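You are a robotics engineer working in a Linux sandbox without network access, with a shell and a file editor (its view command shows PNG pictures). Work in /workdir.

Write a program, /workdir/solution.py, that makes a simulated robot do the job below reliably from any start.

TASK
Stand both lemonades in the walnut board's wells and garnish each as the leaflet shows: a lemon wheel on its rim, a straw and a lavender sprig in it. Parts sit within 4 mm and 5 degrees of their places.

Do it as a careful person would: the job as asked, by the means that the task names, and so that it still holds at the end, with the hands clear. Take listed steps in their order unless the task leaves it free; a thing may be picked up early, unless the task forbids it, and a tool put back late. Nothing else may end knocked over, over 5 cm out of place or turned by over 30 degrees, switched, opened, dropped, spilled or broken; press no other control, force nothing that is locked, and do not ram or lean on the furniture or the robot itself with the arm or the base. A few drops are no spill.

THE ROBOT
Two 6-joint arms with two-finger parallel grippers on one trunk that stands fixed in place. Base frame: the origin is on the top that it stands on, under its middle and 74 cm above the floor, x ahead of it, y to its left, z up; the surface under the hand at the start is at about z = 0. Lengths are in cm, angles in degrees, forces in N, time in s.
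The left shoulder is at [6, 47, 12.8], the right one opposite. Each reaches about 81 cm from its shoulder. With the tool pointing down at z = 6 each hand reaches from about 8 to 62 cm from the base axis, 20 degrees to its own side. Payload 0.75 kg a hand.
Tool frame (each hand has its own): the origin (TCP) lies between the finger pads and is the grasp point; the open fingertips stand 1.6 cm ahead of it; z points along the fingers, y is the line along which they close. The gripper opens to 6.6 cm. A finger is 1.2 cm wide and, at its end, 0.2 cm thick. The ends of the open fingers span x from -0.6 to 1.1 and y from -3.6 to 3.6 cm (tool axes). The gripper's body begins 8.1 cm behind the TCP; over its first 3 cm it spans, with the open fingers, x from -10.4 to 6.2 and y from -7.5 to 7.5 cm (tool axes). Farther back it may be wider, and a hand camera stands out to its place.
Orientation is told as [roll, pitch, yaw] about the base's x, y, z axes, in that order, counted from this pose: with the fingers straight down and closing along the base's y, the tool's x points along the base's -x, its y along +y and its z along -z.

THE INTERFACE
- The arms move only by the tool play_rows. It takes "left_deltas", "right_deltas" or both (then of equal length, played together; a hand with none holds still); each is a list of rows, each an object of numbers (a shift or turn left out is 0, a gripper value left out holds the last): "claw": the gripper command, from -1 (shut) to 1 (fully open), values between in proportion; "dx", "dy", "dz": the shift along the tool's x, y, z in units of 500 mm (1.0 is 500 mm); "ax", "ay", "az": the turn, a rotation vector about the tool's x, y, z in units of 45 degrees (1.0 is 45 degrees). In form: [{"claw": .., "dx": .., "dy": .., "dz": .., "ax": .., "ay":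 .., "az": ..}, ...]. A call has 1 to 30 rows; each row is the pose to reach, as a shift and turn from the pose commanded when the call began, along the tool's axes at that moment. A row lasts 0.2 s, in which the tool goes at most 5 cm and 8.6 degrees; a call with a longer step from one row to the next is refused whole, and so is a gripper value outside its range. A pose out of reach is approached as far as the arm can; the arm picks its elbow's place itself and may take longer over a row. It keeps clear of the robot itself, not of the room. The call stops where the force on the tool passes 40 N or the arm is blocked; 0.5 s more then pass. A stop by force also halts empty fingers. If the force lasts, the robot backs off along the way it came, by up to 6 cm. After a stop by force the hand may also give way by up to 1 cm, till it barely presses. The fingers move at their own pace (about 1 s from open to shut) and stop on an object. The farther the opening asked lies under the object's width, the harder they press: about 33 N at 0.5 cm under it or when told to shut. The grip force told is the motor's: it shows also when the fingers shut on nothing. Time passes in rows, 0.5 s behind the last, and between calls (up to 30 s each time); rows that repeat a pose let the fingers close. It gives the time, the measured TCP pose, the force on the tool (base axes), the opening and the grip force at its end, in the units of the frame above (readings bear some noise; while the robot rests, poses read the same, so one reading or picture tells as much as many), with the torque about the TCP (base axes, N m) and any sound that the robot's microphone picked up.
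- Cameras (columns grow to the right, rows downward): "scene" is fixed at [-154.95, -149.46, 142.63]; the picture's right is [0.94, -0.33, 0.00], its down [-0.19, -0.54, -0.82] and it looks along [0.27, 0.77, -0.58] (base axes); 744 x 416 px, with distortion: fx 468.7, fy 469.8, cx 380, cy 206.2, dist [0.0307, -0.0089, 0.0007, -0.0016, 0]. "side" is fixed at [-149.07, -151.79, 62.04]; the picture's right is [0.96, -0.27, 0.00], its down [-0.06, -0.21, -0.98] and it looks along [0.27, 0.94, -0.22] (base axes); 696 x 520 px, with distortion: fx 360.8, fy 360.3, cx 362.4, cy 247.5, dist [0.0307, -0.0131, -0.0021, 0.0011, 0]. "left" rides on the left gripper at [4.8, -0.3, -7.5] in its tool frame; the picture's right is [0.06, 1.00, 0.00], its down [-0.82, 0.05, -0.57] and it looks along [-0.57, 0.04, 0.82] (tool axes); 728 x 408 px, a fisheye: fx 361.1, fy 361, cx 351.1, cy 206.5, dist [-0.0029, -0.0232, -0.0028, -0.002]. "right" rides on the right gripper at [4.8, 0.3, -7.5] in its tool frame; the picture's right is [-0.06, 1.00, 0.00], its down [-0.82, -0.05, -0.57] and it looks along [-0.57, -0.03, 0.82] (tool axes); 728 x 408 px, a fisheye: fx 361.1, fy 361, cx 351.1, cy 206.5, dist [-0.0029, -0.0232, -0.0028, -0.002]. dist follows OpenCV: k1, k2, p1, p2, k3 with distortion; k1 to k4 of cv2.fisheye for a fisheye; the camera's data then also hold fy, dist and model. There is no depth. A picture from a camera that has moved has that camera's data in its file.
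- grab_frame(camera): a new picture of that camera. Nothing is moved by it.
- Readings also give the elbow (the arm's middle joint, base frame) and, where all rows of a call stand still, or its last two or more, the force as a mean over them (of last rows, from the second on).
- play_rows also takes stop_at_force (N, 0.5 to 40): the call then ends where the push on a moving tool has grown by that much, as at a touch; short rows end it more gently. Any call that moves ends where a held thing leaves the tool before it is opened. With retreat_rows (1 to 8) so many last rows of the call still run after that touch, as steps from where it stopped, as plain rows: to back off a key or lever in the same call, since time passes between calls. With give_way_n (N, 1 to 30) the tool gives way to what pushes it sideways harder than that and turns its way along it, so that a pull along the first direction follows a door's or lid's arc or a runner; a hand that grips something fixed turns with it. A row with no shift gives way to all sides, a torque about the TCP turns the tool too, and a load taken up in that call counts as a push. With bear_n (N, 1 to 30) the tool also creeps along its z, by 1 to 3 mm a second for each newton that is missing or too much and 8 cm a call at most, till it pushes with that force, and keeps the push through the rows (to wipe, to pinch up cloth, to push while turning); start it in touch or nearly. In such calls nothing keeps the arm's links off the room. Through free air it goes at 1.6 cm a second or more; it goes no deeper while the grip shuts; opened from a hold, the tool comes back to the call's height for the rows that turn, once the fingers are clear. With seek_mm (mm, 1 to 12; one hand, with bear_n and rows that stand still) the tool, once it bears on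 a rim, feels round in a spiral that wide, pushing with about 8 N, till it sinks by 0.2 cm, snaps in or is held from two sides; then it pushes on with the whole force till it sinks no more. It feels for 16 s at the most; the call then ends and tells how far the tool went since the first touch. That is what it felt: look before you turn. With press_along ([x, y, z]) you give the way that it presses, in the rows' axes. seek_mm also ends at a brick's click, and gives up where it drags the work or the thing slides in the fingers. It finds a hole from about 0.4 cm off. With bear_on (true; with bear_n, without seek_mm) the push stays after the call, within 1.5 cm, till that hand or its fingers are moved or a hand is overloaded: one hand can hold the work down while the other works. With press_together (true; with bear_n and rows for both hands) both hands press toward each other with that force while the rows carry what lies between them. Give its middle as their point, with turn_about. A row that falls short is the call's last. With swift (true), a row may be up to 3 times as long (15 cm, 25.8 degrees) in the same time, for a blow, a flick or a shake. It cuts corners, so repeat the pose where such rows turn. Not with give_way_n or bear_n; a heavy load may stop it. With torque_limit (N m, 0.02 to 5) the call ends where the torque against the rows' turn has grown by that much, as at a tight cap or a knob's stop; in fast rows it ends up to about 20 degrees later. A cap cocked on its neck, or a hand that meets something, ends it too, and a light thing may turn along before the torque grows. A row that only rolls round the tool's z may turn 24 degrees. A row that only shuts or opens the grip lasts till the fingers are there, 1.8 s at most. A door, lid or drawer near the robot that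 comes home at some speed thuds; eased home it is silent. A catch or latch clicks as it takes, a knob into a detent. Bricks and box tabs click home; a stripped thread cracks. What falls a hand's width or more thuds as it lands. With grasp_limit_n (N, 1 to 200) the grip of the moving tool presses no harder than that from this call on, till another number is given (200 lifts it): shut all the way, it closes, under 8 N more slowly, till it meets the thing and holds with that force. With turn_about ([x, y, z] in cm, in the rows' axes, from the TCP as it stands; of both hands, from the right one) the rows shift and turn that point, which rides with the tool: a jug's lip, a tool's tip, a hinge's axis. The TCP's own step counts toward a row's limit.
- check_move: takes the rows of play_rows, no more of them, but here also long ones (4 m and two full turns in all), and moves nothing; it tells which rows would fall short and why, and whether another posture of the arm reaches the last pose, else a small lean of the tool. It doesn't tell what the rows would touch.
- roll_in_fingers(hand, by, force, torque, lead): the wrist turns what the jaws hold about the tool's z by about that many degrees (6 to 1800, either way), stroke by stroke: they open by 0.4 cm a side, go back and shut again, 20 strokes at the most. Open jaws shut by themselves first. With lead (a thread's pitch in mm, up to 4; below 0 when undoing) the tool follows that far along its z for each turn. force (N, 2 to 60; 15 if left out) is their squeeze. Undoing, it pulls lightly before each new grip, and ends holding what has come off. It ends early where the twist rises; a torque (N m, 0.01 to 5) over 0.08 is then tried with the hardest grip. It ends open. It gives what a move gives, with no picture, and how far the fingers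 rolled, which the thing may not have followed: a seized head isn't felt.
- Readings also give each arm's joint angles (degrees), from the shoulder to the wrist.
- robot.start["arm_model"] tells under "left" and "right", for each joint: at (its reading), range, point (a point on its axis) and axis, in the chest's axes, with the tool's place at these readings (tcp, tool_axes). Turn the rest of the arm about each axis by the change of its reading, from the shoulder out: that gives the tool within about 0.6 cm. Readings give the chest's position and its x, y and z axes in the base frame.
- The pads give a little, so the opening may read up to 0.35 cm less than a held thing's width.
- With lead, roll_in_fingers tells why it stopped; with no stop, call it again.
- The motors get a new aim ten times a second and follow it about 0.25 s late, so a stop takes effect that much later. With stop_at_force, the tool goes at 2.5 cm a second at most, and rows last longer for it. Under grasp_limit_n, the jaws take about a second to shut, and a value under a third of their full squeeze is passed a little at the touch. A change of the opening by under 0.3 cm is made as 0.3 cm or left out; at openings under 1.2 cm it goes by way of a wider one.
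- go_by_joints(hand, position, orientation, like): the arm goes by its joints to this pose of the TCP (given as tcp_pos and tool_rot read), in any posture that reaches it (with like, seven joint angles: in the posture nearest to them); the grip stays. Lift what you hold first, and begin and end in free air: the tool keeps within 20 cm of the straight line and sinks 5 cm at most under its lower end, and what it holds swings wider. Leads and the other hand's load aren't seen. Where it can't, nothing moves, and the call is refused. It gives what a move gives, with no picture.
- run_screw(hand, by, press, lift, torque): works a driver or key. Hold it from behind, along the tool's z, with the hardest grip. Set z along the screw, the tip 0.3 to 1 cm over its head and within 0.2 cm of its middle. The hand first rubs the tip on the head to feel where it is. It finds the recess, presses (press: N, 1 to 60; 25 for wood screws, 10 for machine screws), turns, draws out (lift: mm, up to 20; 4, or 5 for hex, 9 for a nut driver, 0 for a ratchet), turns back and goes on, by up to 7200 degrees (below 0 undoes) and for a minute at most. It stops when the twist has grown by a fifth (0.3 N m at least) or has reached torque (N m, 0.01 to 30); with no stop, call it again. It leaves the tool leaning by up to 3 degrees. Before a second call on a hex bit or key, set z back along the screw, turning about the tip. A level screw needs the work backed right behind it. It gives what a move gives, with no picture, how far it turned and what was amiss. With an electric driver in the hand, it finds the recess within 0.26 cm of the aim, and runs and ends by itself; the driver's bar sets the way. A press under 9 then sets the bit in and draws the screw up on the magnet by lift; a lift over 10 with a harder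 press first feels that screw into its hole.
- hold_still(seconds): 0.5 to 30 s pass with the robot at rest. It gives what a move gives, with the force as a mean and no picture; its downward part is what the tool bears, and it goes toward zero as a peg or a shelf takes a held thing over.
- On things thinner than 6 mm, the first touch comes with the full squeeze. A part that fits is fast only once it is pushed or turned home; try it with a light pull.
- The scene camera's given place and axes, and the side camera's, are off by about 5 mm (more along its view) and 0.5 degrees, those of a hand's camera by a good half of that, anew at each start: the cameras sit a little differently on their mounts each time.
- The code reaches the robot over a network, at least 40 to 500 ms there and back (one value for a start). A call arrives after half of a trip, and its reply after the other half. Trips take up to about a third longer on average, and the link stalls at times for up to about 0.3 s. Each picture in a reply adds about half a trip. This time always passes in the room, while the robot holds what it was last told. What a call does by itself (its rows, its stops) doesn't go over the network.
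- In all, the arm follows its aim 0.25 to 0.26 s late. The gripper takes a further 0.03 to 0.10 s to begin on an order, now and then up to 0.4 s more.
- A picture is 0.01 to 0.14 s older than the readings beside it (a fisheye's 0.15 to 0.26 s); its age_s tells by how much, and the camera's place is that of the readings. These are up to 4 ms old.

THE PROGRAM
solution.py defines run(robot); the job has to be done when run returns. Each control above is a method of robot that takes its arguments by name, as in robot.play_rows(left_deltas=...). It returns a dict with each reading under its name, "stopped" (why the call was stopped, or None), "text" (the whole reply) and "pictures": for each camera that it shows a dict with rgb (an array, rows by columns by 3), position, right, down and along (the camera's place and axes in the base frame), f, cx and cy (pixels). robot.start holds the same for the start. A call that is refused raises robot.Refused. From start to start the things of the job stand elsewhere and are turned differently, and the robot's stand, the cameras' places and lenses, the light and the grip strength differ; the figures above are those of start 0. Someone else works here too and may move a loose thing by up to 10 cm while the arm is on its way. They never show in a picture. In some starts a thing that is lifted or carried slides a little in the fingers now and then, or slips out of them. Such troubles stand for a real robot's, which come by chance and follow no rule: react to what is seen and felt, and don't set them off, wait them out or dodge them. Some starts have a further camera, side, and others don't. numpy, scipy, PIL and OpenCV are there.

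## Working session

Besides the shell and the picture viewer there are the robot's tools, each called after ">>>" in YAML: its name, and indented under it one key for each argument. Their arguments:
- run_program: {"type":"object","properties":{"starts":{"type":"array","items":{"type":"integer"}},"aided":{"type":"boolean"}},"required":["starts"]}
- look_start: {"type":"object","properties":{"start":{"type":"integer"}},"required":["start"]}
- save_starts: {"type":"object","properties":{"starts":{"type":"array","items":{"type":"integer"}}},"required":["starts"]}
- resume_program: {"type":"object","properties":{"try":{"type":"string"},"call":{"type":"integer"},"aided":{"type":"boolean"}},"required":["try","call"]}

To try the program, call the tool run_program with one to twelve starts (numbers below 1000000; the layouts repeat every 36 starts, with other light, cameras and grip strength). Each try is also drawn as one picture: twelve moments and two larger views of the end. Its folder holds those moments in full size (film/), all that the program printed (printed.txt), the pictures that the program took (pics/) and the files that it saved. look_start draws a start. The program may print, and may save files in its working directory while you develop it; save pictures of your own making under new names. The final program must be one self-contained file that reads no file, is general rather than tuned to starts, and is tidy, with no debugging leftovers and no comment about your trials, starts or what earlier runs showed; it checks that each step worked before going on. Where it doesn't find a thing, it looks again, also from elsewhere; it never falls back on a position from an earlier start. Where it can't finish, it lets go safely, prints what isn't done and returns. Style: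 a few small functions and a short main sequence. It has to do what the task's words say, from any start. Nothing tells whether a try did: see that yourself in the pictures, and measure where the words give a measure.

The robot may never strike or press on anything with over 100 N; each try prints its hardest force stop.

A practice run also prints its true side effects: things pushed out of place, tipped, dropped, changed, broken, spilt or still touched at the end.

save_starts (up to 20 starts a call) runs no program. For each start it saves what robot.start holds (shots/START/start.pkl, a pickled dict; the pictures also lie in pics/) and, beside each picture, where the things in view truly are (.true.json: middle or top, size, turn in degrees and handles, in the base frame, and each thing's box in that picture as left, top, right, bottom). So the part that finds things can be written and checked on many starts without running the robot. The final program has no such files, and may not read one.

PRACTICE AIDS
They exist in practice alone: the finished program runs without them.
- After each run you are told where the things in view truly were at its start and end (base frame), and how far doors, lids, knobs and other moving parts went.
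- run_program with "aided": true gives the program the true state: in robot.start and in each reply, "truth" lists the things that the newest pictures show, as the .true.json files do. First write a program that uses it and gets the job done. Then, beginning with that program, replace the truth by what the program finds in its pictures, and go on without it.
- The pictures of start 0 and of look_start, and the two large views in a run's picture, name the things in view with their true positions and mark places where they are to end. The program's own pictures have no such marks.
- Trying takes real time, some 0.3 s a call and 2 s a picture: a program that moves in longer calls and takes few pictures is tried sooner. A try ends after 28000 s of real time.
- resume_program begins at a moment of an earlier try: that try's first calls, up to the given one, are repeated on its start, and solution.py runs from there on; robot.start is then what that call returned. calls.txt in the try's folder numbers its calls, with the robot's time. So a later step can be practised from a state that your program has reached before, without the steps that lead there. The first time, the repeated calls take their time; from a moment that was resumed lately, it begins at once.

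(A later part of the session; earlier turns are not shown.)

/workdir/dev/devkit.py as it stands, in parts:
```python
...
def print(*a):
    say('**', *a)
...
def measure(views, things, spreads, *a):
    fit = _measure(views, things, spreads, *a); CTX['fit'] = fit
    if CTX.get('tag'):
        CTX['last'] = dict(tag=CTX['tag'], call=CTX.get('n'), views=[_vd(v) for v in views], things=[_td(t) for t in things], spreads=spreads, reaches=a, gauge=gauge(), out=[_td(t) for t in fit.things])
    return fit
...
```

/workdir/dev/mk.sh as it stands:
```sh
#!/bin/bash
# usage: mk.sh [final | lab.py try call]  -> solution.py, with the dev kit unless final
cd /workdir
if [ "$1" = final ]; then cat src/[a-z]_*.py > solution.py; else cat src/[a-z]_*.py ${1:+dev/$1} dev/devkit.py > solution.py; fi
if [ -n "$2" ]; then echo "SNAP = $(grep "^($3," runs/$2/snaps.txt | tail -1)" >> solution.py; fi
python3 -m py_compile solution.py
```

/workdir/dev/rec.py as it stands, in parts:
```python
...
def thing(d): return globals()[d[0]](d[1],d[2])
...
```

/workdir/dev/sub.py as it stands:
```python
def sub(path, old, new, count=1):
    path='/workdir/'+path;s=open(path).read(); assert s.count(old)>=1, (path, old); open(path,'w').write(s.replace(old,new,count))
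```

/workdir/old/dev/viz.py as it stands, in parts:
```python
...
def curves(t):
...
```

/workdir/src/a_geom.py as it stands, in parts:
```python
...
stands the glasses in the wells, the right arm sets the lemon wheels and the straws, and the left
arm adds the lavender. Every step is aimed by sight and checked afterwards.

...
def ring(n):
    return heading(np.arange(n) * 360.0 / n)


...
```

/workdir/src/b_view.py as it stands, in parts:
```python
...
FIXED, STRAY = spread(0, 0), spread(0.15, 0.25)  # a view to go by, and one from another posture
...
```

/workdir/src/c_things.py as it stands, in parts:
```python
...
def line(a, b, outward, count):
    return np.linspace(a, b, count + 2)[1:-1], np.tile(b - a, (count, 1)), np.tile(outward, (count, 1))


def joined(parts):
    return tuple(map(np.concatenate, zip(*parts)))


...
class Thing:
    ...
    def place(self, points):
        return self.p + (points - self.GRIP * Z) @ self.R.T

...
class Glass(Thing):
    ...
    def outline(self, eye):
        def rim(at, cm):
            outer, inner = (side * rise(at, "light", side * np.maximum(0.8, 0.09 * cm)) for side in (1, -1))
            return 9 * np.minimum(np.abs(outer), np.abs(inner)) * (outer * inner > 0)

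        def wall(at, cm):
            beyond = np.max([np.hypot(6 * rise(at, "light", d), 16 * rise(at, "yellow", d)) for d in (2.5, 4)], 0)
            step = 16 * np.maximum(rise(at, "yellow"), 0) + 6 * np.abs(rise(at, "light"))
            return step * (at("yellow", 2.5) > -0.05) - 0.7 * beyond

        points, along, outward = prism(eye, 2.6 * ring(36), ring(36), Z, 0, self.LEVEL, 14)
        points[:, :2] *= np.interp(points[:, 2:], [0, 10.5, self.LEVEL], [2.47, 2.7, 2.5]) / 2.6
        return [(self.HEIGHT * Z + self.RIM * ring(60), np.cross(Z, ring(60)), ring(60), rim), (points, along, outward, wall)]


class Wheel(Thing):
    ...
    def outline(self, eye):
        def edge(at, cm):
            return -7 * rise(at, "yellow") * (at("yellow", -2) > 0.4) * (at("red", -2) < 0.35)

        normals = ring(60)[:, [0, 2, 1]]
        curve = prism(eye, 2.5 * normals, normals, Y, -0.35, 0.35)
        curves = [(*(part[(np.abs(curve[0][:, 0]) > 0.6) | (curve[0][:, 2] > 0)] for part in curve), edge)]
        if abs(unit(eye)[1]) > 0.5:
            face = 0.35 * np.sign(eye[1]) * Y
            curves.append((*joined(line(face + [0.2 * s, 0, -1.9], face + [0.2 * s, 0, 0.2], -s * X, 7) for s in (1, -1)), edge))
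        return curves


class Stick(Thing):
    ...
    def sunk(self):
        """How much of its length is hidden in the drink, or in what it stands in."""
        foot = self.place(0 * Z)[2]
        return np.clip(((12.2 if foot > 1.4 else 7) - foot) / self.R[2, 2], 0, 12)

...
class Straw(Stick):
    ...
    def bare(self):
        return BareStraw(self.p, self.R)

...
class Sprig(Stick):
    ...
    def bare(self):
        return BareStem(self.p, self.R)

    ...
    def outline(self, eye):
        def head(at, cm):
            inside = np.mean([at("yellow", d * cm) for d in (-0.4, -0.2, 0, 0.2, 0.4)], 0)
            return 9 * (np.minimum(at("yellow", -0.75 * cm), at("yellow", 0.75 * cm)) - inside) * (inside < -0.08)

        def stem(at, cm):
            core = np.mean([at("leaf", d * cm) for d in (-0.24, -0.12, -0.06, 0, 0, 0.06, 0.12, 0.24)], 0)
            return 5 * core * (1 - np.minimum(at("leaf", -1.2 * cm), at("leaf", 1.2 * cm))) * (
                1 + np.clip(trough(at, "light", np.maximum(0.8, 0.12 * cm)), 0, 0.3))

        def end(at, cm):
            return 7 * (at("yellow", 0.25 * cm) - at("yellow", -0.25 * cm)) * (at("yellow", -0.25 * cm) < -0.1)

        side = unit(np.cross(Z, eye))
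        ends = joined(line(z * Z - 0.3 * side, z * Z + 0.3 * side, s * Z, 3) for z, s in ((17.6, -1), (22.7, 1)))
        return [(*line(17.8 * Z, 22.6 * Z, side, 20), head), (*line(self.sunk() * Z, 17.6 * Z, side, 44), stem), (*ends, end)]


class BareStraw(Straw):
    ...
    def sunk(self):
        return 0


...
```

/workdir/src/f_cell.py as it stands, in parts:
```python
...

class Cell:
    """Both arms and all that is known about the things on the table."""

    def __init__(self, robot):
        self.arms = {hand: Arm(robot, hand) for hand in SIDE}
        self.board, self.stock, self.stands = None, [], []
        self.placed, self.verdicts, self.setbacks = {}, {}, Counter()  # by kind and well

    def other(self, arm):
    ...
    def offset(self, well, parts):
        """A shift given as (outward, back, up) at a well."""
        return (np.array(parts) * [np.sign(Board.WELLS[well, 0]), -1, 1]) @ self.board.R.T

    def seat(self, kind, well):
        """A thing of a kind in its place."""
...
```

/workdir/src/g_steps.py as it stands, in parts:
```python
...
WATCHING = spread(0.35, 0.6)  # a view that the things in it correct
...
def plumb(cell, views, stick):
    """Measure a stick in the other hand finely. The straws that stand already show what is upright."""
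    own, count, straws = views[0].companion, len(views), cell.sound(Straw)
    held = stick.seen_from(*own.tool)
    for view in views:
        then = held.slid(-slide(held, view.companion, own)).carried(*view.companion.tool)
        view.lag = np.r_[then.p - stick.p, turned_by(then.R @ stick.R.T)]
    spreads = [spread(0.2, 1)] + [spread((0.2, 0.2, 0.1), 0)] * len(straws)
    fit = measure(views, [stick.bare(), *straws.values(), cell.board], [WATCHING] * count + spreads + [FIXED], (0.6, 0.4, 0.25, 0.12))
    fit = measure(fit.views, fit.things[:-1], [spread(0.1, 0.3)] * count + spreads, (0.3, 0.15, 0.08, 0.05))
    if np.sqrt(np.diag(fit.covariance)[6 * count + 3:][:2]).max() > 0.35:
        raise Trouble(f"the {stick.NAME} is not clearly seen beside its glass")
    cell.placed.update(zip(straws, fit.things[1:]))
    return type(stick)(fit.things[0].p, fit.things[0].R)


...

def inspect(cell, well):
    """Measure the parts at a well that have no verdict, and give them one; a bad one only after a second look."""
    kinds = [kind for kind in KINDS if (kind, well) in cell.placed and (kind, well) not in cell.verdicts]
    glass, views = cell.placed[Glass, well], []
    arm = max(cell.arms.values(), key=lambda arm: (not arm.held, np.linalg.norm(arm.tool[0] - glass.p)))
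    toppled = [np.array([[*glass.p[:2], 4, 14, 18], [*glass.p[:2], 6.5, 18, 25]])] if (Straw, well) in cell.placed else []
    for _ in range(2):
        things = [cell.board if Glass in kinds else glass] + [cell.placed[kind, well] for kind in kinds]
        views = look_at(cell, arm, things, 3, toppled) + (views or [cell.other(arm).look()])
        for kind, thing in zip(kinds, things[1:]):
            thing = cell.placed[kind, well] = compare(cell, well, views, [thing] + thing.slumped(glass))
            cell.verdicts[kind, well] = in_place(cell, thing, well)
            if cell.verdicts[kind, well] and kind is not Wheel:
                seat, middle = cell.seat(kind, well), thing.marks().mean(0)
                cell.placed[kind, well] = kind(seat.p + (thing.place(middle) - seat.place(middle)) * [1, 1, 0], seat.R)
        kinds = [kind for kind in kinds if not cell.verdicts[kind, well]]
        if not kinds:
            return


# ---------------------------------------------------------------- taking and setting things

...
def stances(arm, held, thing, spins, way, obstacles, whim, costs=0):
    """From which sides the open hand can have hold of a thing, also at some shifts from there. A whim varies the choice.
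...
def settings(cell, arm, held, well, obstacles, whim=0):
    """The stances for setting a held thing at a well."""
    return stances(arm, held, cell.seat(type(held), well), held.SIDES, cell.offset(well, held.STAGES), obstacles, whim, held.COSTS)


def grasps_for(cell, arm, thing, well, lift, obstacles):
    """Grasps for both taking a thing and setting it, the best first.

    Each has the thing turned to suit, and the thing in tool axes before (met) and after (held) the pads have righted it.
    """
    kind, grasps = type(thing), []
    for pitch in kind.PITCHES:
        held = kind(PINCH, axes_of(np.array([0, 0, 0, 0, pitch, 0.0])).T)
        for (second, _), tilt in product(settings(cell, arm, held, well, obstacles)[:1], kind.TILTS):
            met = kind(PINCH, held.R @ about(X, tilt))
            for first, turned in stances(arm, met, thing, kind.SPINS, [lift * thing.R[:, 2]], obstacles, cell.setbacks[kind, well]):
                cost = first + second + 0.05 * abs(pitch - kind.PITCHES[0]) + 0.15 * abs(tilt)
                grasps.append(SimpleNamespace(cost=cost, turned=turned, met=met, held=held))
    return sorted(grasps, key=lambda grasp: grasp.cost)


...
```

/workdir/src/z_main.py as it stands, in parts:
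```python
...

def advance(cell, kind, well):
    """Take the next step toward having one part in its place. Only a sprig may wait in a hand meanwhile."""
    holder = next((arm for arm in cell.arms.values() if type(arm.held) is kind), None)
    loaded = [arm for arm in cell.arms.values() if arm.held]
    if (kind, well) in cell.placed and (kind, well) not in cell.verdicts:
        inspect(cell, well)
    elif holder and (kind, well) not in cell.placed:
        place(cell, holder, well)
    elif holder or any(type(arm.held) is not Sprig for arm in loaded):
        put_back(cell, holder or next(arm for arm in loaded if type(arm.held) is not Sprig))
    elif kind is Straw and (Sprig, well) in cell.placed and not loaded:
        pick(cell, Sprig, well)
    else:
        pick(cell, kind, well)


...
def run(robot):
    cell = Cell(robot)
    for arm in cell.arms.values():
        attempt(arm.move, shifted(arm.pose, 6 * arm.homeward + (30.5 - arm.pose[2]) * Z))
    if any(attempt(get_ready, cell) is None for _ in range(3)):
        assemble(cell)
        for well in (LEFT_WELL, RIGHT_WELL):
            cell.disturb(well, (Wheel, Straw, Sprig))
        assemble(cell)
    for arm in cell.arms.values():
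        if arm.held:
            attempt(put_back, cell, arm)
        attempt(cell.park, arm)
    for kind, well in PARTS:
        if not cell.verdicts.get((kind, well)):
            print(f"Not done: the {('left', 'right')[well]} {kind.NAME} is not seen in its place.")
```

```bash
cd /workdir; sed -n 60,175p src/a_geom.py; cat src/e_plan.py; cat dev/smoke.py | head -60
```

```text
def turned_by(R):
    return np.degrees(Rotation.from_matrix(R).as_rotvec())


def about(axis, angle):
    """Rotation matrices for turns about a unit axis."""
    angle, K = np.radians(angle), np.cross(np.eye(3), axis)
    return np.eye(3) + np.multiply.outer(np.sin(angle), K) + np.multiply.outer(1 - np.cos(angle), K @ K)


def swing(a, b):
    """The least turn from one unit vector to another."""
    return turn(unit(np.cross(a, b)) * angle_between(a, b))


def angle_between(a, b):
    return np.degrees(np.arctan2(np.linalg.norm(np.cross(a, b), axis=-1), dot(a, b)))


def heading(angle):
    return about(Z, angle) @ X


def bearing(v):
    return np.degrees(np.arctan2(v[..., 1], v[..., 0]))


def wrap(angle, middle=0.0, period=360.0):
    return (angle - middle + period / 2) % period - period / 2 + middle


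def ring(n):
    return heading(np.arange(n) * 360.0 / n)


def axes_of(pose):
    """The tool's axes at a pose, as columns."""
    return about(Z, pose[..., 3]) @ about(Y, -pose[..., 4]) @ about(X, pose[..., 5]) @ DOWN


def pose_of(hand, p, R):
    yaw, pitch, tilt = Rotation.from_matrix(R @ DOWN).as_euler("ZYX", degrees=True).T
    return np.concatenate([p, np.stack([wrap(yaw, -65 * SIDE[hand]), -pitch, tilt], -1)], -1)


def shifted(poses, by):
    return poses + np.concatenate([by, 0 * by], -1)


def backed(poses, distance):
    """Poses drawn back along the fingers."""
    return shifted(poses, -distance * axes_of(poses)[..., 2])


def shoulder(hand):
    return np.array([6.0, 47.0 * SIDE[hand], 12.8])


def forward(hand, q):
    """TCP, tool axes, elbow and wrist for joint angles."""
    s, (q1, q2, q3, q4, q5, q6) = SIDE[hand], np.moveaxis(q, -1, 0)
    waist = about(Z, -s * q1)
    elbow = shoulder(hand) + UPPER_ARM * (waist @ about(Y, q2 + KINK))[..., 2]
    fore = waist @ about(Y, q2 + q3)
    wrist = elbow + FOREARM * fore[..., 2]
    R = fore @ about(Z, -s * q4) @ about(Y, q5) @ about(Z, -s * q6)
    return wrist + HAND * R[..., 2], R, elbow, wrist


def inverse(hand, p, R):
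    """Joint angles for a TCP and tool axes; out of reach, the elbow comes out past its limit."""
    s, w = SIDE[hand], p - HAND * R[..., 2] - shoulder(hand)
    d = np.linalg.norm(w, axis=-1)
    lean = np.degrees(np.arccos(w[..., 2] / d))
    up, down = (np.degrees(np.arccos(np.clip((a * a + d * d - b * b) / (2 * a * d), -1, 1)))
                for a, b in ((UPPER_ARM, FOREARM), (FOREARM, UPPER_ARM)))
    fore = about(Z, bearing(w)) @ about(Y, lean + down)
    W = np.swapaxes(fore, -1, -2) @ R
    q4 = np.degrees(np.arctan2(W[..., 1, 2], W[..., 0, 2]))
    q5 = np.degrees(np.arccos(np.clip(W[..., 2, 2], -1, 1)))
    q6 = np.degrees(np.arctan2(W[..., 2, 1], -W[..., 2, 0]))
    return np.stack([-s * bearing(w), lean - up - KINK, up + down + KINK, -s * q4, q5, -s * q6], -1)


class Camera:
    """A fisheye picture and where it was taken from."""

    def __init__(self, picture, p, R):
        self.picture, self.p, self.R = picture, p, R
        self.focal = np.array([picture["f"], picture["fy"]])
        self.middle = np.array([picture["cx"], picture["cy"]])
        self.size = np.array(picture["rgb"].shape[1::-1])

    def stretch(self, angle):
        return np.polyval(np.r_[self.picture["dist"][::-1], 1], np.minimum(angle, 1.25) ** 2)

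    def pixels(self, points):
        v = (points - self.p) @ self.R
        angle = np.arctan2(np.hypot(v[..., 0], v[..., 1]), v[..., 2])
        return unit(v[..., :2]) * (angle * self.stretch(angle))[..., None] * self.focal + self.middle

    def rays(self, pixels):
        m = (pixels - self.middle) / self.focal
        angle = radius = np.linalg.norm(m, axis=-1, keepdims=True)
        for _ in range(8):
            angle = radius / self.stretch(angle)
        return np.concatenate([unit(m) * np.sin(angle), np.cos(angle)], -1) @ self.R.T

    def holds(self, pixels, margin=3):
        return np.all((pixels > margin) & (pixels < self.size - 1 - margin), -1)


# ---------------------------------------------------------------- planning
# An obstacle is a set of upright cylinders, one a row: [x, y, radius, bottom, top].

TABLE = np.array([[0, 0, 300, -50, 0.0]])
MAST = np.array([[0, 0, 5.2, 0, 12]] + [[2.8 - 0.35 * z, 0, 3.2, z, z + 4] for z in range(12, 70, 4)])
ARM_BASES = np.array([[x, y, radius, 0, top] for x, radius, top in ((6, 8, 17.0), (-7, 8, 9)) for y in (47, -47)])
LEAFLET_ZONE = np.array([[131 + 0.7 * z, 0, 100, 0, z + 3] for z in range(0, 25, 4)])
UNSURVEYED = np.array([[0, 0, 300, 0, 23.0]])
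EFFORT = np.array([1, 1, 1, 0.15, 0.15, 0.15])  # weights of a pose's parts in the length of a way
RANDOM = np.random.default_rng(1)


def as_obstacle(centres, radii):
    centres, radii = centres.reshape(-1, 3), np.broadcast_to(radii, centres.shape[:-1]).ravel()
    return np.c_[centres[:, :2], radii, centres[:, 2] - radii, centres[:, 2] + radii]


def distance_to(obstacle, points, far=8.0):
    """How far each point is from an obstacle, up to far; below 0 inside it."""
    flat, (ox, oy, radius, bottom, top) = points.reshape(-1, 3), obstacle.T
    low, high = np.min([ox - radius, oy - radius, bottom], 1) - far, np.max([ox + radius, oy + radius, top], 1) + far
    near = np.flatnonzero(np.all([(flat[:, i] > low[i]) & (flat[:, i] < high[i]) for i in range(3)], 0))
    x, y, z = flat[near].T.astype(np.float32, order="C")
    least, distances = np.full(len(near), far, np.float32), np.full(len(flat), far, np.float32)
    for ox, oy, radius, bottom, top in obstacle.tolist():
        side, over = np.sqrt((x - ox) ** 2 + (y - oy) ** 2) - radius, np.maximum(bottom - z, z - top)
        corner = np.sqrt(np.maximum(side, 0) ** 2 + np.maximum(over, 0) ** 2)
        least = np.minimum(least, corner + np.minimum(np.maximum(side, over), 0))
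    distances[near] = least
    return distances.reshape(points.shape[:-1])


def clearance(arm, poses, obstacles, opened=0):
    """How far the arm stays from each obstacle (last axis) at some poses."""
    centres, radii = arm.balls(poses, opened)
    return np.stack([np.min(distance_to(obstacle, centres) - radii, -1) for obstacle in obstacles], -1)


def joint_room(arm, poses):
    """Degrees to the nearest joint limit, or to having the wrist right over the shoulder."""
    q = arm.joints(poses)
    lean = q[..., 1] + (q[..., 2] + KINK) / 2
    return np.minimum(np.minimum(q - JOINT_LOW, JOINT_HIGH - q).min(-1), 3 * (lean - 12))


def effort(a, b):
    return np.linalg.norm((a - b) * EFFORT, axis=-1)


def routes(arm, goal, obstacles):
    """Corners of clear ways to the goal, ever more roundabout. A load leans no more on the way than at its ends."""
    start = arm.pose
    ends = clearance(arm, np.array([start, goal]), obstacles)
    room = min(0, *joint_room(arm, np.array([start, goal]))) - 1.5

    def cost(paths, shyness=0.15):
        run = np.pad(np.cumsum(effort(paths[:, 1:], paths[:, :-1]), 1), ((0, 0), (1, 0)))[..., None]
        needed, wished = (np.minimum(ends[0] + k * run, ends[1] + k * (run[:, -1:] - run)) for k in (0.15, shyness))
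        clear = clearance(arm, paths, obstacles)
        strain = np.maximum(room - joint_room(arm, paths), 0).max(1)
        strain += np.abs(np.diff(arm.joints(paths), axis=1)).max((1, 2)) > 90
        tight = np.maximum(np.minimum(wished, 3) - clear, 0).max(2)
        safe = (strain == 0) & np.all(clear > np.minimum(needed - 0.25, 1.2), (1, 2))
        return run[:, -1, 0] + 30 * tight.max(1) ** 2 + 60 * np.mean(tight, 1) + 20 * strain + 100 * ~safe, safe

    price, safe = cost(polyline([start, goal], 1, 3)[None])
    if safe[0] and price[0] < effort(start, goal) + 3:
        yield [goal]
    stray = np.array([6, 6, 5, 25, 10, 8]) * ([1, 1, 1, 1, 0, 0] if arm.held else 1)
    for boldness, shyness in ((1, 0.15), (1.5, 0.4), (2, 0.8)):
        lifted = np.linspace(start, goal, 3) + np.multiply.outer([0, 4, 8, 13, 18], [0, 0, 1, 0, 0, 0])[:, None]
        elite = np.vstack([lifted, np.linspace(start, goal, 5)[None, 1:4]])
        for scale in np.geomspace(boldness, 0.12, 9):
            noise = RANDOM.normal(size=(100, 3, 6)) * (RANDOM.random((100, 3, 1)) < 0.6)
            vias = np.vstack([elite, elite[RANDOM.integers(len(elite), size=100)] + noise * stray * scale])
            corners = np.concatenate([np.tile(start, (len(vias), 1, 1)), vias, np.tile(goal, (len(vias), 1, 1))], 1)
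            paths = np.linspace(corners[:, :-1], corners[:, 1:], 8, endpoint=False, axis=2).reshape(len(vias), -1, 6)
            elite = vias[np.argsort(cost(np.concatenate([paths, corners[:, -1:]], 1), shyness)[0])[:10]]
        for vias in elite:
            if cost(polyline([start, *vias, goal], 0.8, 3)[None])[1][0]:
                yield [*vias, goal]
                break


def travel(arm, goals, obstacles):
    """Go to the first of some goals to which there is a clear way, and tell which it was.

    A goal is a pose, or a pose followed by others that the arm must be able to go on to from there.
    """
    for i, (goal, *beyond) in enumerate(map(np.atleast_2d, goals)):
        for corners in routes(arm, goal, obstacles):
            if arm.can_follow(corners + beyond):
                arm.move(*corners, step=2.0 if arm.held else 3.0)
                return i
    raise Trouble(f"the {arm.hand} arm has no clear way to where it is needed")


def travel_to_best(arm, poses, scores, obstacles):
    best = np.argsort(-scores)[[rank for rank in (0, 1, 2, 4, 8, 16, 32, 64, 128) if rank < len(scores)]]
    return best[travel(arm, poses[best], obstacles)]


def run_up(arm, near, goal, obstacles):
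    """A clear pose about a near one, from which all joints have to slide to the goal, so that none sticks short."""
    poses = near + np.array([[0, 0, up, yaw, 0, 0] for up in (0, 1) for yaw in (-6, -3, 0, 3, 6)])
    sliding = np.min(np.abs(arm.joints(poses) - arm.joints(goal)) / FRICTION, 1)
    tight = np.maximum(1.5 - clearance(arm, poses, obstacles), 0).sum(1) + (joint_room(arm, poses) < 0)
    return poses[np.argmax(sliding - 10 * tight)]


def vantages(arm, points, distance, obstacles, screens, count=20000):
    """The present pose and random ones, if clear, from which the hand's camera looks toward some points.

    Gives the poses, the camera's places, and which of the points each one shows.
    """
    eye = View(arm.picture, (np.zeros(3), np.eye(3)), arm.true_mount(), arm.gap)
    pitch, sway = (arm.upright_pitch, [175, 12, 12]) if arm.held else (15, [175, 50, 60])
    angles = RANDOM.uniform(-1, 1, (count, 3)) * sway + [-65 * SIDE[arm.hand], pitch, 0]
    rays = eye.rays(RANDOM.uniform([0.25, 0.1], [0.75, 0.8], (count, 2)) * eye.size)
    target = eye.p + rays * RANDOM.uniform(*distance, (count, 1))
    offsets = np.einsum("nij,nj->ni", axes_of(np.pad(angles, ((0, 0), (3, 0)))), target)
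    poses = np.vstack([arm.pose, np.c_[points.mean(0) - offsets, angles]])
    poses = poses[joint_room(arm, poses) > 2]
    poses = poses[clearance(arm, poses, obstacles).min(-1) > 2.5]
    pixels = eye.pixels((points - poses[:, None, :3]) @ axes_of(poses))
    seen = eye.holds(pixels, 14) & eye.shows(pixels)
    keep = np.argsort(-seen.sum(1), kind="stable")[:900]
    poses, seen = poses[keep], seen[keep]
    eyes = poses[:, :3] + axes_of(poses) @ eye.p
    sights = np.linspace(eyes[:, None], points + 4 * unit(eyes[:, None] - points), 16)
    for screen in screens:
        seen &= distance_to(screen, sights, 0.1).min(0) > 0
    if not seen.any():
        raise Trouble(f"the {arm.hand} hand has nowhere to look from")
    return poses, eyes, seen
"""Kinematic dry run with perfect sight: tests the planning on the saved layouts."""
exec(open('/workdir/dev/lib.py').read())
import traceback
class Kin:
    class Refused(Exception): pass
    def __init__(s,start):
        s.start=start;s.r={k:v for k,v in start.items()};s.r['text']='';s.r['stopped']=None;s.t=0;s.calls=0;s.pics=0
    def tool(s,h): return np.array(s.r[h+'_tcp_pos'],float),Rotation.from_euler('xyz',s.r[h+'_tool_rot'],degrees=True).as_matrix()@DOWN
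    def check_move(s,**k): return {'text':''}
    def hold_still(s,seconds): s.t+=seconds;s.calls+=1;return dict(s.r)
    def grab_frame(s,camera):
        s.pics+=1;s.calls+=1;a=s.cell.arms[camera];p,R=s.tool(camera);A=R@a.given_mount[1]
        return dict(s.r,pictures={camera:dict(s.start['pictures'][camera],position=p+R@a.given_mount[0],right=A[:,0],down=A[:,1],along=A[:,2])})
    def play_rows(s,left_deltas=None,right_deltas=None,grasp_limit_n=None,**kw):
        h='left' if left_deltas else 'right';rows=left_deltas or right_deltas;p,R=s.tool(h);s.calls+=1;s.t+=.2*len(rows)+.5
        assert 1<=len(rows)<=30,len(rows)
        D=np.array([[r.get(k,0) for k in('dx','dy','dz','ax','ay','az')] for r in [{}]+rows]);Rs=turn(45*D[:,3:])
        st=np.linalg.norm(np.diff(50*D[:,:3],axis=0),axis=1).max();tu=np.linalg.norm(turned_by(np.swapaxes(Rs[:-1],1,2)@Rs[1:]),axis=1).max()
        assert st<=5 and tu<=8.6,(st,tu)
        if 'claw' in rows[-1]:
            g=(rows[-1]['claw']+1)*3.3;s.r[h+'_finger_gap']=g+.2*bool(grasp_limit_n);s.r[h+'_gripper_force']=grasp_limit_n or 0
            return dict(s.r)
        p,R=p+R@D[-1,:3]*50,R@Rs[-1]
        q=inverse(h,p,R);e,w=forward(h,q)[2:]
        q[1]+=.02*np.linalg.norm((w-shoulder(h))[:2])*0;q0=s.cell.arms[h].q
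        def droop(q):
            e,w=forward(h,q)[2:];return np.array([0,.02*np.linalg.norm((w-shoulder(h))[:2]),.017*np.linalg.norm((w-e)[:2]),0,0,0])
        # rows count from the last command
        a=s.cell.arms[h];c=a.q+FRICTION*a.slack-droop(a.q);p,R=forward(h,c)[:2]
        q=inverse(h,p+R@D[-1,:3]*50,R@Rs[-1]);q=q+droop(q+droop(q));p,R=forward(h,q)[:2]
        s.r[h+'_tcp_pos']=p;s.r[h+'_tool_rot']=Rotation.from_matrix(R@DOWN).as_euler('xyz',degrees=True)
        return dict(s.r)
Cell0=Cell
def true_things(n):
    T={}
    for c in('scene','side','left','right'):
        f=f'/workdir/shots/{n}/pics/000_{c}.true.json'
        if os.path.exists(f):
            for t in json.load(open(f))['things']: T[t['name'],tuple(t['centre'])]=t
    out=[];board=None
    for t in T.values():
        k=KEY.get(t['name'].split()[0]);c=np.array(t['centre']);R=about(Z,t['yaw'])@about(Y,t['tilt'])
        if k=='board': board=Board(c*[1,1,0],about(Z,wrap(t['yaw'],90,180)))
        for kind,name,m in((Glass,'glass',7.5),(Wheel,'wheel',0),(Straw,'straw',10),(Sprig,'sprig',11.5)):
            if k==name: out.append(kind(c+(kind.GRIP-m)*R[:,2],R))
    return board,out
def smoke(n,verbose=False):
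    G=globals();G['Cell']=Cell0;rob=Kin(pickle.load(open(f'/workdir/shots/{n}/start.pkl','rb')));cell=rob.cell=Cell(rob);board,things=true_things(n);notes=[]
    def ready(cell):
        cell.board=board;cell.stock=list(things);cell.stands=[t.stand()[None] for t in things]
        for arm in cell.arms.values(): cell.park(arm)
    def share(views,t): return [round(float(v.shows(v.pixels(t.place(t.MARKS))).mean()),1) for v in views]
    def sight(views,thing,prior): return thing
    def compare(cell,well,views,guesses):
        t=guesses[0];d=[unit((v.p-t.p)*[1,1,0]) for v in views[:2]];a=angle_between(*d)
        s=f'{t.NAME[:6]} w{well} z{t.p[2]:.1f} apart {a:.0f} dist {[int(np.linalg.norm(v.p-t.p)) for v in views[:2]]} elev {[int(90-angle_between(v.p-t.p,Z)) for v in views[:2]]} {share(views[:2],t)}'
        if verbose: print('   ',s)
        elif a<35 or a>150: notes.append(s)
        return t
    G.update(get_ready=ready,sight=sight,compare=compare,survey=lambda *a:None,plumb=lambda cell,views,stick:stick,slide=lambda *a:0,drift=lambda *a:(0,0),search=lambda *a:notes.append('SEARCH'),print=lambda *a,**k:__builtins__.print(*a,**k))
```

```bash
cd /workdir; for f in runs/0[2-4]*/out.txt; do grep -B3 -A1 -E "left the tool|slipped|thud" $f | grep -E "grip 0|left the tool|slipped|thud" | cut -c1-150 | sed "s|^|${f:5:12} |" ; done | grep -v "^04[67]" | awk '{k=$1; c[k]++; if (c[k]<=4) print}' | head -70
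```

```text
021_start3/o  372   842 p90  !! play_rows {'stopped': 'stopped in row 3 (right hand): the held thing left the tool; the commanded pose is now the measured one'}
021_start3/o  373   846 p90  ** the lemon wheel has slipped out of the fingers
021_start4/o  888  2037 p225 !! play_rows {'stopped': 'stopped in row 12 (left hand): the held thing left the tool; the commanded pose is now the measured one', 'h
021_start4/o  889  2038 p225 ** the lavender sprig has slipped out of the fingers
028_start13/ 1153  2260 p269 !! play_rows ['stopped in row 17 (right hand): the held thing left the tool; the commanded pose is now the measured one']
028_start13/ 1153  2260 p269 ** the lavender sprig has slipped out of the fingers
030_start32/  634   923 p127   grip 0 right [ 27.13 -24.41  19.9   78.63  40.15  -0.09] F [0.3, 1.0, 0.3] gap 0.7
030_start32/  635   925 p127 !! play_rows ['stopped in row 11 (right hand): the held thing left the tool; the commanded pose is now the measured one']
030_start32/  635   925 p127 ** the straw has slipped out of the fingers
038_start29/  811  1286 p14  !! play_rows ['stopped in row 6 (left hand): the held thing left the tool; the commanded pose is now the measured one']
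038_start29/ <run_path>.Slipped: the lavender sprig has slipped out of the fingers
045_start1/o  760  1327 p166 !! play_rows ['stopped in row 4 (left hand): the held thing left the tool; the commanded pose is now the measured one']
045_start1/o  760  1327 p166   grip 0 left [ 26.18   1.41  21.62 -83.66  39.01   8.81] F [-0.6, 0.9, 0.2] gap 0.82 N 18.8
045_start15/  860  1524 p188 !! play_rows ['stopped in row 6 (left hand): the held thing left the tool; the commanded pose is now the measured one']
045_start15/  860  1524 p188   grip 0 left [   6.65   15.75   21.45 -103.16   25.12    6.9 ] F [-0.8, 1.3, -1.1] gap 1.24 N 0.0
045_start15/  908  1601 p198 !! play_rows ['stopped in row 6 (left hand): the held thing left the tool; the commanded pose is now the measured one']
045_start15/  908  1601 p198   grip 0 left [  6.39  15.7   21.51 -95.46  26.23  11.78] F [0.5, -0.1, 0.4] gap 1.23 N 0.1
045_start19/  242   486 p50    grip 0 left [  8.16  29.86  12.8  -48.01  22.31  -0.35] F [0.9, -0.2, -0.1] gap 5.58 N 28.1
045_start19/  245   492 p50  !! play_rows ['stopped in row 6 (left hand): the held thing left the tool; the commanded pose is now the measured one']
045_start19/  245   492 p50  ** the glass has slipped out of the fingers
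045_start19/  878  1679 p190 !! play_rows ['stopped in row 7 (left hand): the held thing left the tool; the commanded pose is now the measured one']
045_start20/  828  1358 p184 !! play_rows ['stopped in row 8 (left hand): the held thing left the tool; the commanded pose is now the measured one']
045_start20/  828  1358 p184   grip 0 left [ 20.51  22.44  21.18 -80.71  26.32  12.11] F [-0.3, -0.2, 0.0] gap 0.97 N 4.0
045_start20/ 1090  1819 p247 !! play_rows ['stopped in row 6 (right hand): the held thing left the tool; the commanded pose is now the measured one']
045_start20/ 1090  1819 p247   grip 0 right [13.58 -9.01 24.31  8.28 49.    1.93] F [-0.1, 2.2, 0.2] gap 0.82 N 27.5
045_start26/  839  1403 p186 !! play_rows ['stopped in row 6 (left hand): the held thing left the tool; the commanded pose is now the measured one']
045_start26/  839  1403 p186   grip 0 left [ 21.82  17.3   21.42 -63.15  31.54   4.33] F [1.3, -0.5, 0.4] gap 0.97 N 3.7
045_start26/  899  1505 p201   grip 0 left [21.02  4.14 24.61 -2.58 53.76 -2.55] F [-0.3, -0.3, 0.1] gap 0.8 N 0.0
045_start26/  900  1507 p201 ** the lavender sprig has slipped out of the fingers
045_start30/  338   496 p71  !! play_rows ['stopped in row 4 (right hand): the held thing left the tool; the commanded pose is now the measured one']
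045_start30/  338   496 p71    grip 0 right [  2.27 -21.47   5.96 185.31  34.89  -0.96] F [-0.2, -0.9, -0.9] gap 0.25 N 32.4
045_start30/  718  1096 p157 !! play_rows ['stopped in row 7 (left hand): the held thing left the tool; the commanded pose is now the measured one']
045_start30/  718  1096 p157   grip 0 left [ 38.18  27.59  21.5  -41.19  38.99   6.4 ] F [-1.5, 0.7, 0.0] gap 0.94 N 2.6
045_start31/  341   576 p71  !! play_rows ['stopped in row 5 (right hand): the held thing left the tool; the commanded pose is now the measured one']
045_start31/  341   576 p71    grip 0 right [  2.44 -25.67   5.98 191.94  35.11  -1.09] F [0.2, 0.4, -0.6] gap 0.25 N 32.9
045_start31/  958  1606 p206 !! play_rows ['stopped in row 6 (left hand): the held thing left the tool; the commanded pose is now the measured one']
045_start31/  958  1606 p206   grip 0 left [ 25.08  20.97  21.82 -52.76  38.    -1.01] F [-0.6, -0.5, -1.5] gap 1.09 N 1.8
045_start32/ 1170  1855 p267 !! play_rows ['stopped in row 7 (left hand): the held thing left the tool; the commanded pose is now the measured one']
045_start32/ 1170  1855 p267   grip 0 left [ 18.13   5.73  24.37 -27.18  53.05   1.5 ] F [0.2, 0.9, -1.3] gap 0.84 N 21.7
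045_start34/  824  1408 p181 !! play_rows ['stopped in row 4 (left hand): the held thing left the tool; the commanded pose is now the measured one']
045_start34/  824  1408 p181   grip 0 left [ 27.78  29.68  21.56 -64.2   36.64  20.99] F [1.4, -0.9, -0.9] gap 0.85 N 14.0
045_start34/  825  1409 p181 !! play_rows ['stopped in row 5 (left hand): the held thing left the tool; the commanded pose is now the measured one']
045_start34/  825  1409 p181 ** the lavender sprig has slipped out of the fingers
045_start5/o  714  1158 p157 !! play_rows ['stopped in row 8 (left hand): the held thing left the tool; the commanded pose is now the measured one']
045_start5/o  714  1158 p157   grip 0 left [ 18.16  23.32  21.65 -68.92  32.01   5.64] F [0.4, -0.3, -0.1] gap 0.82 N 31.1
045_start7/o  886  1467 p185   grip 0 left [ 16.34  -3.3   25.09 -25.37  47.91  -1.62] F [0.0, -0.3, 0.9] gap 0.83 N 0.1
045_start7/o  887  1468 p185 ** the lavender sprig has slipped out of the fingers
045_start7/o 1205  1997 p262 !! play_rows ['stopped in row 7 (left hand): the held thing left the tool; the commanded pose is now the measured one']
045_start7/o 1205  1997 p262   grip 0 left [ 24.53  20.67  21.52 -74.8   27.26  14.66] F [-0.2, 0.1, -0.3] gap 0.99 N 3.8
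045_start8/o  730  1339 p157 !! play_rows ['stopped in row 4 (left hand): the held thing left the tool; the commanded pose is now the measured one']
045_start8/o  730  1339 p157   grip 0 left [ 28.16  16.06  21.48 -69.43  39.09   8.67] F [-0.2, -0.3, 0.4] gap 1.41 N 0.0
045_start8/o  773  1408 p166 !! play_rows ['stopped in row 5 (left hand): the held thing left the tool; the commanded pose is now the measured one']
045_start8/o  773  1408 p166   grip 0 left [ 28.18  16.03  21.67 -71.72  39.56   6.62] F [-0.4, -0.5, -0.2] gap 0.78 N 24.8
```

```bash
cd /workdir; python3 - <<'EOF'
import sys; sys.path.insert(0,'dev')
from sub import sub
sub('src/c_things.py','''        return [(self.HEIGHT * Z + self.RIM * ring(60), np.cross(Z, ring(60)), ring(60), rim), (points, along, outward, wall)]''','''        top = self.HEIGHT * Z + self.RIM * ring(60)
        return [(top, np.cross(Z, ring(60)), ring(60), rim), (points, along, outward, wall)]''')
sub('src/c_things.py','''            curves.append((*joined(line(face + [0.2 * s, 0, -1.9], face + [0.2 * s, 0, 0.2], -s * X, 7) for s in (1, -1)), edge))''','''            slit = joined(line(face + [0.2 * s, 0, -1.9], face + [0.2 * s, 0, 0.2], -s * X, 7) for s in (1, -1))
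            curves.append((*slit, edge))''')
sub('src/c_things.py','''        return [(*line(17.8 * Z, 22.6 * Z, side, 20), head), (*line(self.sunk() * Z, 17.6 * Z, side, 44), stem), (*ends, end)]''','''        bloom, stalk = line(17.8 * Z, 22.6 * Z, side, 20), line(self.sunk() * Z, 17.6 * Z, side, 44)
        return [(*bloom, head), (*stalk, stem), (*ends, end)]''')
sub('src/g_steps.py','''    fit = measure(views, [stick.bare(), *straws.values(), cell.board], [WATCHING] * count + spreads + [FIXED], (0.6, 0.4, 0.25, 0.12))''','''    things = [stick.bare(), *straws.values(), cell.board]
    fit = measure(views, things, [WATCHING] * count + spreads + [FIXED], (0.6, 0.4, 0.25, 0.12))''')
sub('src/g_steps.py','''    return stances(arm, held, cell.seat(type(held), well), held.SIDES, cell.offset(well, held.STAGES), obstacles, whim, held.COSTS)''','''    seat, way = cell.seat(type(held), well), cell.offset(well, held.STAGES)
    return stances(arm, held, seat, held.SIDES, way, obstacles, whim, held.COSTS)''')
sub('src/g_steps.py','''    kind, grasps = type(thing), []
''','''    kind, grasps = type(thing), []
    way, whim = [lift * thing.R[:, 2]], cell.setbacks[kind, well]
''')
sub('src/g_steps.py','''kind.SPINS, [lift * thing.R[:, 2]], obstacles, cell.setbacks[kind, well]):''','''kind.SPINS, way, obstacles, whim):''')
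sub('src/z_main.py','''        inspect(cell, well)
    elif holder and''','''        inspect(cell, well)
        print(f"{name_of(kind, well)} is {'in' if cell.verdicts[kind, well] else 'not in'} its place")
    elif holder and''')
sub('src/z_main.py','''def advance(''','''def name_of(kind, well):
    return f"the {('left', 'right')[well]} {kind.NAME}"


def advance(''')
sub('src/z_main.py','''f"Not done: the {('left', 'right')[well]} {kind.NAME} is not seen in its place."''','''f"Not done: {name_of(kind, well)} is not seen in its place."''')
sub('src/a_geom.py','''arm adds the lavender. Every step is aimed by sight and checked afterwards.''','''arm adds the lavender. Every step is aimed by sight and checked afterwards; a part that is not in
its place is taken up and set again, by whichever arm gets at it best.''')
EOF
dev/mk.sh final; sed -i 's/s.r\[h+._gripper_force.\]=grasp_limit_n or 0/s.r[h+"_gripper_force"]=min(grasp_limit_n or 0,20)/' dev/smoke.py; time python3 dev/smoke.py 3 2>&1 | tail -20
```

```text
    straw w1 z20.9 apart 147 dist [20, 26] elev [4, 17] [1.0, 1.0]
    straw w1 z20.8 apart 38 dist [24, 18] elev [7, 9] [1.0, 1.0]
the right straw is in its place
    lavend w1 z24.2 apart 50 dist [21, 24] elev [-3, 0] [1.0, 1.0]
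    straw w1 z20.3 apart 33 dist [20, 18] elev [0, -4] [1.0, 1.0]
    lavend w1 z23.8 apart 32 dist [21, 20] elev [-8, -14] [1.0, 1.0]
the right straw is in its place
    lavend w0 z24.2 apart 111 dist [28, 18] elev [13, -9] [1.0, 0.9]
    straw w0 z20.3 apart 29 dist [24, 17] elev [8, 8] [1.0, 1.0]
    lavend w0 z23.8 apart 29 dist [24, 18] elev [0, -2] [1.0, 1.0]
the left straw is in its place
    lemon  w0 z17.1 apart 46 dist [28, 19] elev [14, 3] [1.0, 1.0]
    straw w0 z20.3 apart 54 dist [24, 18] elev [8, -6] [1.0, 1.0]
    lavend w0 z23.6 apart 53 dist [24, 19] elev [1, -15] [1.0, 1.0]
the left lemon wheel is in its place
    lemon  w1 z17.1 apart 39 dist [28, 23] elev [16, 19] [1.0, 1.0]
    straw w1 z20.3 apart 45 dist [24, 20] elev [10, 13] [1.0, 1.0]
    lavend w1 z23.6 apart 44 dist [24, 21] elev [3, 4] [1.0, 1.0]
the right lemon wheel is in its place
3 | placed 8 ok 8 setbacks 0 t 952 calls 641 pics 184 cpu 55
real	0m55.440s
user	0m54.546s
sys	0m1.028s
```

```bash
cd /workdir; python3 - <<'EOF'
import sys; sys.path.insert(0,'dev')
from sub import sub
sub('src/z_main.py','''        print(f"{name_of(kind, well)} is {'in' if cell.verdicts[kind, well] else 'not in'} its place")
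''','')
sub('src/z_main.py','''def name_of(kind, well):
    return f"the {('left', 'right')[well]} {kind.NAME}"


''','')
sub('src/f_cell.py','''class Cell:''','''def name_of(kind, well):
    return f"the {('left', 'right')[well]} {kind.NAME}"


class Cell:''')
sub('src/g_steps.py','''        if not kinds:
            return
''','''        if not kinds:
            return
    print(*(f"{name_of(kind, well)} is not in its place" for kind in kinds), sep="\\n")
''')
EOF
dev/mk.sh final; python3 -c "import solution; print('ok')"; cp solution.py old/final_A.py
```

```text
ok
```

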